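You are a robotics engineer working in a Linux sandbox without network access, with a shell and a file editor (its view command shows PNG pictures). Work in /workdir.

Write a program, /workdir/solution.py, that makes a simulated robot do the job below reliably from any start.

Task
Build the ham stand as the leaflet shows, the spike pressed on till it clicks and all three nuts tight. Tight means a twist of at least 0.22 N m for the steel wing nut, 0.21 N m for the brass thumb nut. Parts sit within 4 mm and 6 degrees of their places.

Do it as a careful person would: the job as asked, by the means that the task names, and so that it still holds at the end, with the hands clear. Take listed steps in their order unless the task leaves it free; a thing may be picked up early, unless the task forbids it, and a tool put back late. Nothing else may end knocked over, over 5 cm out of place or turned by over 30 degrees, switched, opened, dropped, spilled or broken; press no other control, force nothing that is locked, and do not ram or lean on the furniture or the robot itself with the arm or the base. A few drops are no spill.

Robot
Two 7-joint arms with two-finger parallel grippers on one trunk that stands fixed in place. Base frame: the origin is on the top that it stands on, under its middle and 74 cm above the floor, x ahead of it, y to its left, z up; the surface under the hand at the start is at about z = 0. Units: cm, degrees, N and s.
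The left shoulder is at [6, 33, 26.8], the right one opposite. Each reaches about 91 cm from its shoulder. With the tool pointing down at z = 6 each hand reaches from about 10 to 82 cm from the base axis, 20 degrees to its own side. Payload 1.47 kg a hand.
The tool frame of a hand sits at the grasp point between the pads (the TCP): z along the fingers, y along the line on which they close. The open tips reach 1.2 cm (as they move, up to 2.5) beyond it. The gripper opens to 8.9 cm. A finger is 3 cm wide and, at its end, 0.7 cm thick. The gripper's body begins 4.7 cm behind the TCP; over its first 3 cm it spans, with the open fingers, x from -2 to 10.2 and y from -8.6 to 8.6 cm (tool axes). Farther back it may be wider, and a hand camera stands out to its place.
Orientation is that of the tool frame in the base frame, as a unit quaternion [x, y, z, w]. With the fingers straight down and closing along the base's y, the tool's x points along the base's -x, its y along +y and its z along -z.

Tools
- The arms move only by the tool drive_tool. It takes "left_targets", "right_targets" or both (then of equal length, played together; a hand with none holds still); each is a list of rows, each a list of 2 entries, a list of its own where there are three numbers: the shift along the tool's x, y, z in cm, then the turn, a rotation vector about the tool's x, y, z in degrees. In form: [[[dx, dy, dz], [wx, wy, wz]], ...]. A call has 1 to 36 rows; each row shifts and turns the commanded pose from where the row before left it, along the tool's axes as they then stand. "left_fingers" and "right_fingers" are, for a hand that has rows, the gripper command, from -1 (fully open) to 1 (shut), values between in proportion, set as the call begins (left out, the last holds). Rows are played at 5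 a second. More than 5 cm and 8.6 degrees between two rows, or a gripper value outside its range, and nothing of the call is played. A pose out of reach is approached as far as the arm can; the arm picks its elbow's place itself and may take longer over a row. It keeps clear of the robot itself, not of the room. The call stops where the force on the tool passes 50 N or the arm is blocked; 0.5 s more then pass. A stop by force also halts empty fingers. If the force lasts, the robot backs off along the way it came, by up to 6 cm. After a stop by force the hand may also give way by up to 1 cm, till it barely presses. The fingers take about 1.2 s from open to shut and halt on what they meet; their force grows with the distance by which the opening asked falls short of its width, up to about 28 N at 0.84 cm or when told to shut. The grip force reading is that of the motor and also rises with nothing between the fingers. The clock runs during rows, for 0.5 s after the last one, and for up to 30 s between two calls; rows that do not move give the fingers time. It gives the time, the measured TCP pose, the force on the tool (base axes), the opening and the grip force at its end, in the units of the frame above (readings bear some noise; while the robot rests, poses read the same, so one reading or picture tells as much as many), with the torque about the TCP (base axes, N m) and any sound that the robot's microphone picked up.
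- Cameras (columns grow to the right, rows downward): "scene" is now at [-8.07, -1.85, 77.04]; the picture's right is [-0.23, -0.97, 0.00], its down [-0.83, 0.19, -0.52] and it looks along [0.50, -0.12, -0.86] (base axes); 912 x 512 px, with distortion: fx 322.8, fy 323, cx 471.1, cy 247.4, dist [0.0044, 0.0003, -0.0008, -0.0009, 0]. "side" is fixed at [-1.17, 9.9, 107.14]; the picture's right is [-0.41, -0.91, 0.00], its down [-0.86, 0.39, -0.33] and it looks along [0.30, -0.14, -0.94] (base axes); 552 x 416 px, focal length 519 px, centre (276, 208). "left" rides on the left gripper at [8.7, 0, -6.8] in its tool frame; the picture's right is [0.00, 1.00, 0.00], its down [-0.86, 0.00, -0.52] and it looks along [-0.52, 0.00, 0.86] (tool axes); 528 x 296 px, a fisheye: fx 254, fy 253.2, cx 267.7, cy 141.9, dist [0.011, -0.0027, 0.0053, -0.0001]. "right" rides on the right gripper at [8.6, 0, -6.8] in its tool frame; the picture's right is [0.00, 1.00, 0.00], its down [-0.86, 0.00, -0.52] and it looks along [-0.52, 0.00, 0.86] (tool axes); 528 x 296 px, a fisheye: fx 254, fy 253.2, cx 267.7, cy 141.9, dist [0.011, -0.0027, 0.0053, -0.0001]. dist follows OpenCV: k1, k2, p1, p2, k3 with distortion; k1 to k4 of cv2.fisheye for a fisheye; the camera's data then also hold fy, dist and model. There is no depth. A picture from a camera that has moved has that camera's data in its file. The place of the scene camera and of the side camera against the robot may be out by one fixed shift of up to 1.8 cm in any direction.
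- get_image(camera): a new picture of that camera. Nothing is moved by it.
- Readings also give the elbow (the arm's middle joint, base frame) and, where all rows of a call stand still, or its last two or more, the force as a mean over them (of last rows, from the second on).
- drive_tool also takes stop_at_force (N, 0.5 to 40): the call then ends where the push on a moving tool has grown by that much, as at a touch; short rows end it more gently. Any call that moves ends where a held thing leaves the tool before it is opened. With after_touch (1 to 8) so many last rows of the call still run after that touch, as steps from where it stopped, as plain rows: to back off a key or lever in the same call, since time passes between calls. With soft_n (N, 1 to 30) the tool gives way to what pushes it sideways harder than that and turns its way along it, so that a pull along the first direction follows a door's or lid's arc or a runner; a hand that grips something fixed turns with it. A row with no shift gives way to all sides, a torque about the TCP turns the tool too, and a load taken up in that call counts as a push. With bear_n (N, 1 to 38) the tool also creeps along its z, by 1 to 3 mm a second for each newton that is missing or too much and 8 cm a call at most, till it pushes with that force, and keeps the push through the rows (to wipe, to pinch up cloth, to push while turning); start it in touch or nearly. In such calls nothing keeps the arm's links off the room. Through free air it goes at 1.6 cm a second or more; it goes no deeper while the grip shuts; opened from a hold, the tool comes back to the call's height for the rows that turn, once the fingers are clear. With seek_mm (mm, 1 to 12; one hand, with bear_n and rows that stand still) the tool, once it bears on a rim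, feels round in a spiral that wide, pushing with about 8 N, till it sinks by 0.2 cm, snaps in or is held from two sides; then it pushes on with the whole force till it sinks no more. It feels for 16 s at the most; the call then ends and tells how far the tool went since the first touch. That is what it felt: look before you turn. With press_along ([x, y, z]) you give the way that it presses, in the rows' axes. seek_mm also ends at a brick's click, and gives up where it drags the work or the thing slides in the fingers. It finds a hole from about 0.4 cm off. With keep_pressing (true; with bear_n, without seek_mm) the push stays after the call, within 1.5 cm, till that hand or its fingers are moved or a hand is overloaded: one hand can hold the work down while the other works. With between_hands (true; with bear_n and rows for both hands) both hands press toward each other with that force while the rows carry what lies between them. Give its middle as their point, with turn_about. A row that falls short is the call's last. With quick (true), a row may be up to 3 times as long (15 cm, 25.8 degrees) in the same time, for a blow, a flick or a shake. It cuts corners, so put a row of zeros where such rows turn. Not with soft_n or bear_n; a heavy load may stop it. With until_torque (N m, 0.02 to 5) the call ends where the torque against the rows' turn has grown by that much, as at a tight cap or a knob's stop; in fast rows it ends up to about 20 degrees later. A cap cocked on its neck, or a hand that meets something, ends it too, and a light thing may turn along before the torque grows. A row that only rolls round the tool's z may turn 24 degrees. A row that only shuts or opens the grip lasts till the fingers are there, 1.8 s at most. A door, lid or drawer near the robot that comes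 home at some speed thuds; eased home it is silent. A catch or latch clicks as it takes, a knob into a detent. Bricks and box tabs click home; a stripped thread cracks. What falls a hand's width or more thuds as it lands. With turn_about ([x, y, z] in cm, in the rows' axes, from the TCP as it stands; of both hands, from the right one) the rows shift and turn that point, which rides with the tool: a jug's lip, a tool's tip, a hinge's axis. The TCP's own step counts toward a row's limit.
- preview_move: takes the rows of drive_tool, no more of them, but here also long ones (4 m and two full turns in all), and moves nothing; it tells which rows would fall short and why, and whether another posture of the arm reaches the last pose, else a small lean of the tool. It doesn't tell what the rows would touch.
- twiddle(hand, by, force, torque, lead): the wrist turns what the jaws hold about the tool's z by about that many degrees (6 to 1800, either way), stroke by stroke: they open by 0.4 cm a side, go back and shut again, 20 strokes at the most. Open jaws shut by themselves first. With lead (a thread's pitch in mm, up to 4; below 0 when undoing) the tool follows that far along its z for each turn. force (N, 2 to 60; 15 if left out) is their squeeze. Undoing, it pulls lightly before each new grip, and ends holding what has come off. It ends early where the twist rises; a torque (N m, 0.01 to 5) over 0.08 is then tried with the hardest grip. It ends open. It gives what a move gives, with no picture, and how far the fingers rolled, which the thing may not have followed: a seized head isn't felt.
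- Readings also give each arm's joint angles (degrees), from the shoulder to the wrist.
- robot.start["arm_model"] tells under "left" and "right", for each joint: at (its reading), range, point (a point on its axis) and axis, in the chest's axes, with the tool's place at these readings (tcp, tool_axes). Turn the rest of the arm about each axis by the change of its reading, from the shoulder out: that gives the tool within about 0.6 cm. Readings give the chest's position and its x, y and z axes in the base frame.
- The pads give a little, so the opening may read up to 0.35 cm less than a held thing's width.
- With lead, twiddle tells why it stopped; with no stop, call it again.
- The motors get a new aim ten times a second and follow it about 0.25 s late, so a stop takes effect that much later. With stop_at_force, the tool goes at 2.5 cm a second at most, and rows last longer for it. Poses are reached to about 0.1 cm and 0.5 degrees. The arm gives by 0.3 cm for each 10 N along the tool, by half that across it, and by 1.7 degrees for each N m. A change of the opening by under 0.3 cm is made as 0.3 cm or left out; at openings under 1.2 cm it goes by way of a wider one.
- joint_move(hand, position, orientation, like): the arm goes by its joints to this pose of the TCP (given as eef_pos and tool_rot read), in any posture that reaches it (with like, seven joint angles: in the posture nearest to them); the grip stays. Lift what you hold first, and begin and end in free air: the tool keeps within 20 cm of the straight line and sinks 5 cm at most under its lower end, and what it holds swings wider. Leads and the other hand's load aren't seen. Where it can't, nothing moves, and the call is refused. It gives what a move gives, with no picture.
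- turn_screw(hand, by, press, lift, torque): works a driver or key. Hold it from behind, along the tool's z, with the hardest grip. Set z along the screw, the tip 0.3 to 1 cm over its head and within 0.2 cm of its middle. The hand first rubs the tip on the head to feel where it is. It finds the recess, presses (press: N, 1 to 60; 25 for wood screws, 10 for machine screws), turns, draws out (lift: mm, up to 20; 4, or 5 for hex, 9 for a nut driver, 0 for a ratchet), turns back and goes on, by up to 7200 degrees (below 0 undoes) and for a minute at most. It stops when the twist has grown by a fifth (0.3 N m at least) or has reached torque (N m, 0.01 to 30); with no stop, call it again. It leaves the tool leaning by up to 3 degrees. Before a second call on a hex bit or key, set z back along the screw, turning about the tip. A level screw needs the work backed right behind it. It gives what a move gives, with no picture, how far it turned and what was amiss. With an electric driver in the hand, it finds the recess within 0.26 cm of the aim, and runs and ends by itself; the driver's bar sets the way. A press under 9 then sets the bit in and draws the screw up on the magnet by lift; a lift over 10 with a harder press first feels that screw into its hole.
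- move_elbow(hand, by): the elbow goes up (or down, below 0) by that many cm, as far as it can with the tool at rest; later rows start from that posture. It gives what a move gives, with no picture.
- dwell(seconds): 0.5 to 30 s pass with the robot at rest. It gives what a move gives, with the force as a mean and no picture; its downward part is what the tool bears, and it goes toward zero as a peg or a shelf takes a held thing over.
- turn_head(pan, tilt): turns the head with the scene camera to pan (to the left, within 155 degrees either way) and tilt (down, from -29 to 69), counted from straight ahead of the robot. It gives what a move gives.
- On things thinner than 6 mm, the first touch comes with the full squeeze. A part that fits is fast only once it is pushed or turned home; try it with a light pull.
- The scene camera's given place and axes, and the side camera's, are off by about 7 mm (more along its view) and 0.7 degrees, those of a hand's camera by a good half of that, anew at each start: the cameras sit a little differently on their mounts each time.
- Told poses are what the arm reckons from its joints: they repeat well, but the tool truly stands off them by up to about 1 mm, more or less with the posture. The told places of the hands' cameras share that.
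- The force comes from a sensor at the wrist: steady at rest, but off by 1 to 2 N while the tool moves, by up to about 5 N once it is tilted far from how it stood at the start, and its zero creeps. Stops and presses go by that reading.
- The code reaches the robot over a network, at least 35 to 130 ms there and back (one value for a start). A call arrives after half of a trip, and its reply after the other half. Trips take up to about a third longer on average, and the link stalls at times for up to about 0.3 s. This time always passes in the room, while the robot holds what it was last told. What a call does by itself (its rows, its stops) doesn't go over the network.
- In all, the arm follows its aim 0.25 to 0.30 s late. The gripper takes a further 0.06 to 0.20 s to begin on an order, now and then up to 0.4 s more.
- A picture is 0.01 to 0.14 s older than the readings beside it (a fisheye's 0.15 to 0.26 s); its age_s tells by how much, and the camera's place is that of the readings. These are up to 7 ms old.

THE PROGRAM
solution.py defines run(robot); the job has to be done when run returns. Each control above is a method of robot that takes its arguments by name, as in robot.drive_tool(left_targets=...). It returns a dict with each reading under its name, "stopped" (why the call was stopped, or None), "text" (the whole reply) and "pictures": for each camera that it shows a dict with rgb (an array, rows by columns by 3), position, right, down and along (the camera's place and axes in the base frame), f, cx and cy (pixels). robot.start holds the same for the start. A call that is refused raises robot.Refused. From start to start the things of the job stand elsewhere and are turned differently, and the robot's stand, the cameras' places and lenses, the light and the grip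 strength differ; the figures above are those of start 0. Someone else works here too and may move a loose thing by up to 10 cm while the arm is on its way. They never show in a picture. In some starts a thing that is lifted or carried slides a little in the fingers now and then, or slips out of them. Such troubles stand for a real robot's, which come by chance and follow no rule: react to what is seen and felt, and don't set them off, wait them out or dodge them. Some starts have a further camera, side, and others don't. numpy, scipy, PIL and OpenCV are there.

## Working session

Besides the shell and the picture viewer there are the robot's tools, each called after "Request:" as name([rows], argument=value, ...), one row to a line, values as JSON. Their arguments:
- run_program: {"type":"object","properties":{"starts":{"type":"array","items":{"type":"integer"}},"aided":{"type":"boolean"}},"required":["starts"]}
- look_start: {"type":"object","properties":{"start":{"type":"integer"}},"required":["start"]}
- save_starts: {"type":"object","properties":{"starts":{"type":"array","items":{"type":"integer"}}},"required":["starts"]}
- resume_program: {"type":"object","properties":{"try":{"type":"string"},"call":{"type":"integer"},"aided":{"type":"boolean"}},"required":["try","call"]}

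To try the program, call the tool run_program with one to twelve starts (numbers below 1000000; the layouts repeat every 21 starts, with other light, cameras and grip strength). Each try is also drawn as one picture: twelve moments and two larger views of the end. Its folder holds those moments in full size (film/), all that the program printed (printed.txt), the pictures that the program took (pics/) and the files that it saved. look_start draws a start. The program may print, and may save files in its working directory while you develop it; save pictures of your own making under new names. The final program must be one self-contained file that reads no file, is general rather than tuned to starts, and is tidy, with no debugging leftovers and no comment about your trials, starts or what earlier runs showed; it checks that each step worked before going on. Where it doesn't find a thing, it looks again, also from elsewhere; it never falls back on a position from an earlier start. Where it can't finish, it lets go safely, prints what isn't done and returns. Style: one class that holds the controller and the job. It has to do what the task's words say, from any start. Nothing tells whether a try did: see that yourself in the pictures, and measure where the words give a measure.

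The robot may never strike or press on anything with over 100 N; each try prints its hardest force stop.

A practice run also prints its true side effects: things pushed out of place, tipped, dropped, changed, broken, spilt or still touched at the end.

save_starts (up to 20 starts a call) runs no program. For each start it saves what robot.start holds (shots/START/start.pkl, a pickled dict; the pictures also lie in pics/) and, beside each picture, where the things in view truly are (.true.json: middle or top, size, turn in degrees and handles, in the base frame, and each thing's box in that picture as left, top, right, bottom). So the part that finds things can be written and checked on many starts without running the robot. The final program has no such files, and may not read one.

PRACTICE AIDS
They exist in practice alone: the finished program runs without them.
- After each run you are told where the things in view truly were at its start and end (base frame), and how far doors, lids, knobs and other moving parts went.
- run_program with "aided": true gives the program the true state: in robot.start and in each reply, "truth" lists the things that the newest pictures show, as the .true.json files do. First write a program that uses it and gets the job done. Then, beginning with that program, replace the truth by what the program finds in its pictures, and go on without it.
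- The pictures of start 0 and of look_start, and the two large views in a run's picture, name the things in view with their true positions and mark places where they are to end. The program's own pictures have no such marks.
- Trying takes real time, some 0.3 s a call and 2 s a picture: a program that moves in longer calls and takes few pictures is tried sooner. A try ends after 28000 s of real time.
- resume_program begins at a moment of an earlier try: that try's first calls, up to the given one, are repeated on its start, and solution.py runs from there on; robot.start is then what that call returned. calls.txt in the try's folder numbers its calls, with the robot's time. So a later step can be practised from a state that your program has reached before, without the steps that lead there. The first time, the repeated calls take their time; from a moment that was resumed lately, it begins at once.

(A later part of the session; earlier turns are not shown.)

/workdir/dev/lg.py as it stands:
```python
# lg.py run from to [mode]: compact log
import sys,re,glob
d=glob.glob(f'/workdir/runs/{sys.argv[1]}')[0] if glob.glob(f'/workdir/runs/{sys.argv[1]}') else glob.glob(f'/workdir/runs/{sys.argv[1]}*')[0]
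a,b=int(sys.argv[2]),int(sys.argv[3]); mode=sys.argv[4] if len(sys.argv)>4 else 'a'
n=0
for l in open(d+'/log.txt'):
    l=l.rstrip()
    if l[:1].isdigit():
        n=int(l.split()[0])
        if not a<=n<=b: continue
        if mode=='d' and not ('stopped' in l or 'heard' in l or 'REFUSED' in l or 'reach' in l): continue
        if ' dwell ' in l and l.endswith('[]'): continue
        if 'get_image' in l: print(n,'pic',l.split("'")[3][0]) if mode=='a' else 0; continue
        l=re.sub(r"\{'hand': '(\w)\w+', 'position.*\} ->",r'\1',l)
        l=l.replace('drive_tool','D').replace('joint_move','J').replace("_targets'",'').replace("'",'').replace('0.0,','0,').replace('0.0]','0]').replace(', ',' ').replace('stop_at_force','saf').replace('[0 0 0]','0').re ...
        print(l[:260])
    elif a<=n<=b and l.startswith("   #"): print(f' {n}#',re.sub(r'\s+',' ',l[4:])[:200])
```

View /workdir/tmp/a.png

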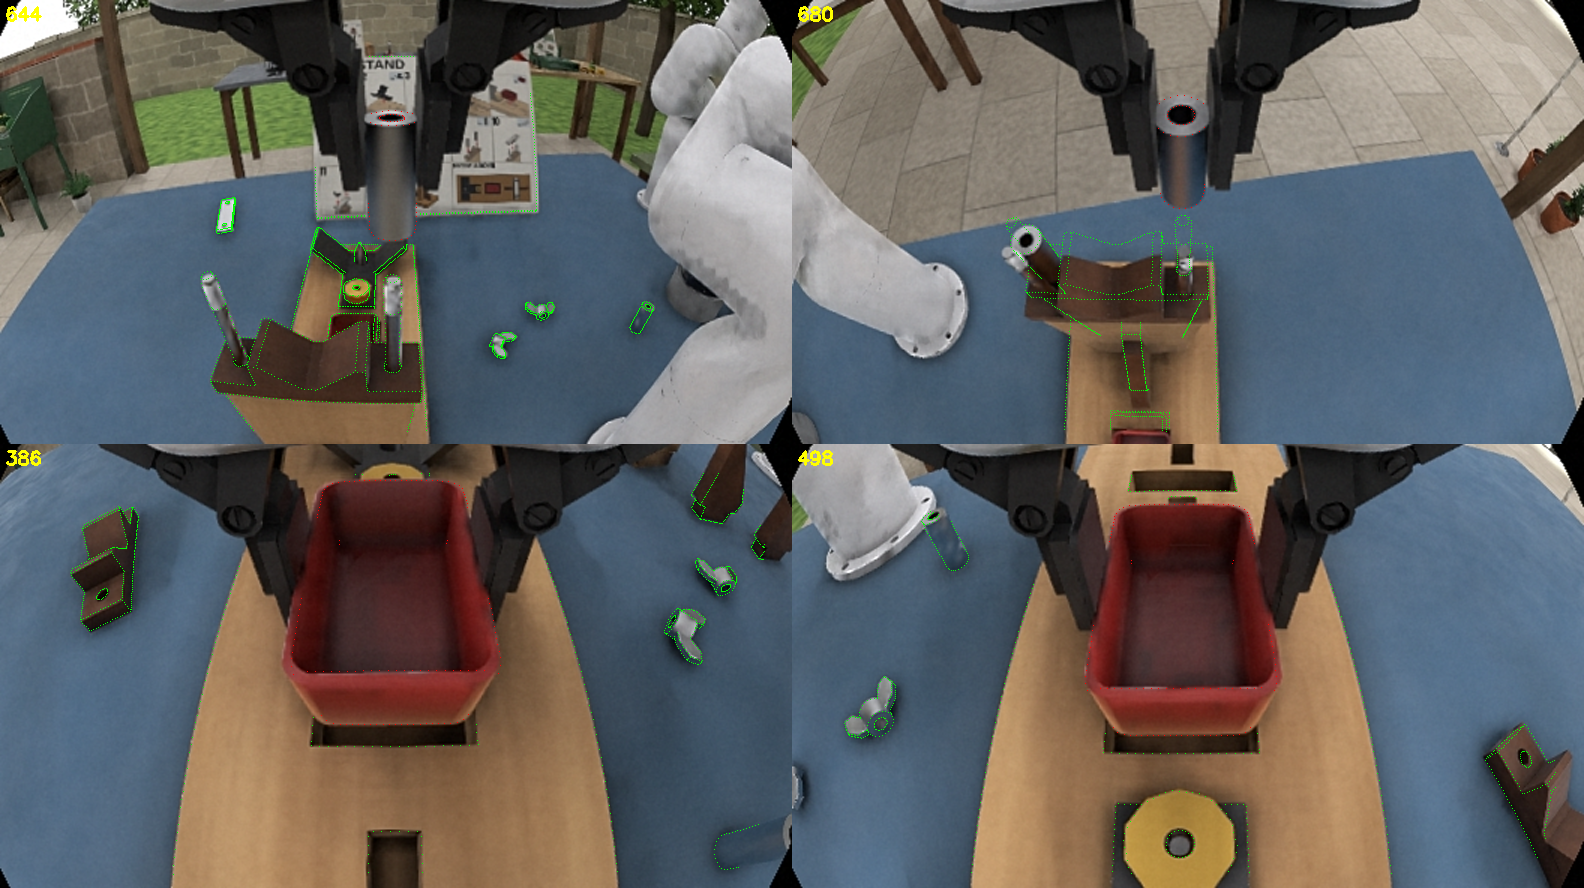

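```bash
cd /workdir/dev; python3 lg.py 030_start38 363 392 a | cut -c1-200;  python3 lg.py 030_start38 433 500 d | cut -c1-200
```

```text
363 t=603.2 D {left: 5x[[0 0 -1.4] 0]} -> [43.4 29.39 13.23] [-0.8 -0.1 -0.1] [0.03 -0.12 0] 4.95 []
 363#  [cp done2 call 363]
 363#  plan drip cup left True 1.1 5.5 [38.86 35.96 1.11] 0.0
364 t=604.8 D {left: 1x[0 0] left_fingers: -0.5973003374578176} -> [43.41 29.39 13.19] [-0.7 -0.2 0.1] [0.04 -0.11 -0.01] 7.1 []
365 t=606.9 J l [61.59 33.72 15.48] [-0.7 0.2 0.1] [-0.03 -0.1 0] 7.1 []
366 t=609.0 J l [73.66 41.54 11.5] [-0.3 0.1 0.1] [-0.02 -0.07 -0.01] 7.1 []
367 t=None preview_move {left: 4x[[0 0.01 1.75] [0 0 0]]} -> None None None None [every row is in reach]
369 pic l
 369#  confirm drip cup 0.92 [0.85 1. ] [-0.06 -0.07 -0.11] [-0.04 0.1 0.31]
370 t=612.5 D {left: 3x[[0.03 0.03 1.33] [0 0 -0]] saf: 6} -> [73.49 41.48 7.44] [-0.9 0.5 0.7] [-0.06 -0.14 0.01] 7.1 []
372 pic l
 372#  confirm drip cup 0.84 [0.88 1. ] [-0.02 0.07 -0.04] [-0.01 -0.15 0.06]
373 t=615.6 D {left: 7x[[-0.02 0 0.43] [0 0 -0]] saf: 6} -> [73.54 41.61 4.46] [-0.6 -0.5 0] [0.06 -0.07 -0.02] 7.1 []
374 t=616.8 D {left: 1x[0 0] left_fingers: -0.16985376827896514} -> [73.55 41.6 4.49] [-0.7 -0.3 0.6] [0 -0.04 -0.01] 5.48 []
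 374#  gripped 5.48 5.5 18.4 [-0.7 -0.3 0.6]
375 t=619.4 D {left: 6x[[0 0 -0.83] 0] saf: 14} -> [73.5 41.6 9.47] [-0.6 0.1 -0.5] [-0.02 -0.08 -0.01] 5.48 []
377 pic l
 377#  held drip cup 0.77 [-0.03 0.06 0.02] [ 0.05 -0.35 -0.1 ]
378 t=623.9 J l [58.9 38.68 17.3] [-0.7 0 -1.2] [0.03 -0.1 -0.02] 5.45 []
379 t=626.8 J l [38.86 36.03 15.04] [-0.4 -0.1 -0.6] [0.02 -0.07 0] 5.45 []
380 t=627.8 J l [38.92 36.01 10.07] [-0.9 -0.1 -0.4] [0.01 -0.14 0] 5.45 []
381 t=None preview_move {left: 3x[[0.02 -0.02 1.5] [0 0 0]]} -> None None None None [every row is in reach]
383 pic l
 383#  held drip cup 0.89 [-0.04 -0.06 -1.06] [ 0. -1.83 0.05]
 383#  confirm board 0.99 [0.8 0.2] [-0.02 0.03 -0.01] [-0. 0.01 -0.1 ]
384 t=631.0 D {left: 6x[[-0.02 0.01 0.45] [-0.03 0.33 0.03]] saf: 8} -> [38.99 35.82 7.4] [-0.3 0.1 -0.1] [-0.03 -0.04 -0.01] 5.45 []
386 pic l
 386#  held drip cup 0.83 [ 0.03 0. -0.02] [-0.06 -0.13 0.22]
 386#  confirm board 0.94 [0.97 0.16] [ 0.03 -0. 0. ] [-0. 0.01 -0.01]
387 t=633.4 D {left: 2x[[0.03 0.03 0.3] [0.15 0.13 0.17]] saf: 8} -> [38.99 35.96 6.76] [-0.5 -0.4 -0.8] [0.07 -0.07 -0.01] 5.45 []
 387#  aimed [ 0.08 -0.01 2.27] [ 0.31 0.07 -0.01] F[-0.5 -0.4 -0.8]
388 t=637.4 D {left: 17x[0 0] soft_n: 2 bear_n: 5 press_along: [-0.04 0.01 1.0]} -> [38.93 35.98 5.39] [-0.5 0.5 5.2] [-0.09 -0.16 0.01] 5.45 []
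389 t=640.4 D {left: 12x[0 0] soft_n: 2 bear_n: 5 press_along: [-0.03 0 1.0]} -> [38.91 35.97 5.39] [-1.1 -0.2 3.8] [-0.05 -0.19 0.01] 5.45 []
 389#  sunk [0.12 0.04 0.9 ] [ 0.05 0.32 -0.07] F[-1.1 -0.2 3.8]
390 t=641.4 D {left: 2x[[0.03 0 -1.0] 0]} -> [38.85 36.04 7.28] [-0.8 0.5 -0.4] [-0.05 -0.12 0] 5.45 []
392 pic l
 392#  held drip cup 0.86 [-0.01 0.01 0.01] [-0.05 -0.1 0.05]
 392#  confirm board 1.00 [0.95 0.15] [ 0. -0.01 -0.03] [0. 0. 0.01]
 433#  SETBACK the drip cup does not go onto its seat
 437#  held drip cup 0.57 [ 0.21 0.02 -0.07] [-0.15 5.94 0.41]
 437#  plan drip cup left False 0.8 5.5 [58. 60. 0.] 0.0
440 t=None preview_move {left: 3x[[0.12 0 1.66] [0 0 -0]]} -> None None None None [every row is in reach]
 442#  held drip cup 0.75 [-0.02 -0.03 0. ] [ 0.05 0.6 -0.22]
444 t=738.5 D {left: 23x[[0.01 0 0.1] 0] saf: 2} -> [58.02 60 3.29] [-1.5 0.2 0.8] [0 -0.19 -0.01] 5.45 [stopped in row 10 (left hand): the force on the tool changed by as much as was asked]
 444#  set down -0.0470126622996414
 448#  confirm drip cup 0.93 [0.87 1. ] [ 0.07 -0.24 -0.1 ] [-0.03 0. 0.14]
 448#  plan drip cup left True 1.1 5.5 [38.85 35.99 1.12] 0.0
451 t=None preview_move {left: 4x[[0 0 1.75] [0 0 0]]} -> None None None None [every row is in reach]
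 453#  confirm drip cup 0.91 [0.77 1. ] [-0.02 -0.05 -0.1 ] [ 0.02 0.12 -0.01]
 456#  confirm drip cup 0.89 [0.91 1. ] [-0.27 0.03 -0.06] [-0.01 -0.17 -0.02]
 458#  gripped 5.48 5.5 18.0 [-1.2 0.3 1.1]
 461#  held drip cup 0.78 [-0.02 0.07 0.1 ] [ 0.06 -0.33 -0.24]
462 t=758.3 J l [56.99 56.89 10.94] [-0.7 0.2 1.1] [-0.03 -0.12 0] 5.21 [stopped (left hand): the held thing left the tool]
 462#  DROP drip cup [56.89 56.96 6.42]
 462#  SETBACK the drip cup has left the fingers
 477#  found drip cup 0.77 [57.71 58.35 1.63] [-0. 0. 1.] -0.0
 477#  plan drip cup left True 1.1 5.5 [38.85 35.99 1.12] 0.0
480 t=None preview_move {left: 4x[[0 -0.01 1.75] [0 0 -0]]} -> None None None None [every row is in reach]
 482#  confirm drip cup 0.94 [0.88 1. ] [-0.16 -0.04 -0.1 ] [0.01 0.18 0.06]
 485#  confirm drip cup 0.91 [0.89 1. ] [ 0.25 0.05 -0.07] [-0.02 0.03 0.06]
 487#  gripped 5.48 5.5 18.3 [-0.6 0.4 2.4]
 490#  held drip cup 0.85 [-0.04 0.06 0.19] [ 0.14 -0.46 -0.14]
493 t=None preview_move {left: 3x[[-0.01 0 1.5] [0 0 -0]]} -> None None None None [every row is in reach]
 495#  held drip cup 0.72 [ 0. -0.03 -0.07] [-0.04 -0.36 -0.07]
 495#  confirm board 0.99 [0.98 0.27] [ 0.01 -0.01 -0.05] [-0.01 -0.01 0.02]
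 498#  held drip cup 0.82 [-0.04 0.01 0. ] [0.06 0.02 0.17]
 498#  confirm board 1.00 [0.89 0.23] [-0.03 0.02 -0.04] [ 0. -0.03 -0.01]
 499#  aimed [ 0.06 -0.09 2.31] [-0.09 -0.12 0.33] F[-1.2 -0.1 -0.3]
 500#  sunk [ 0.05 -0.03 0.1 ] [-0.09 -0.12 0.33] F[-0.9 -0.3 -0.4]
 500#  [cp in3 call 500]
```

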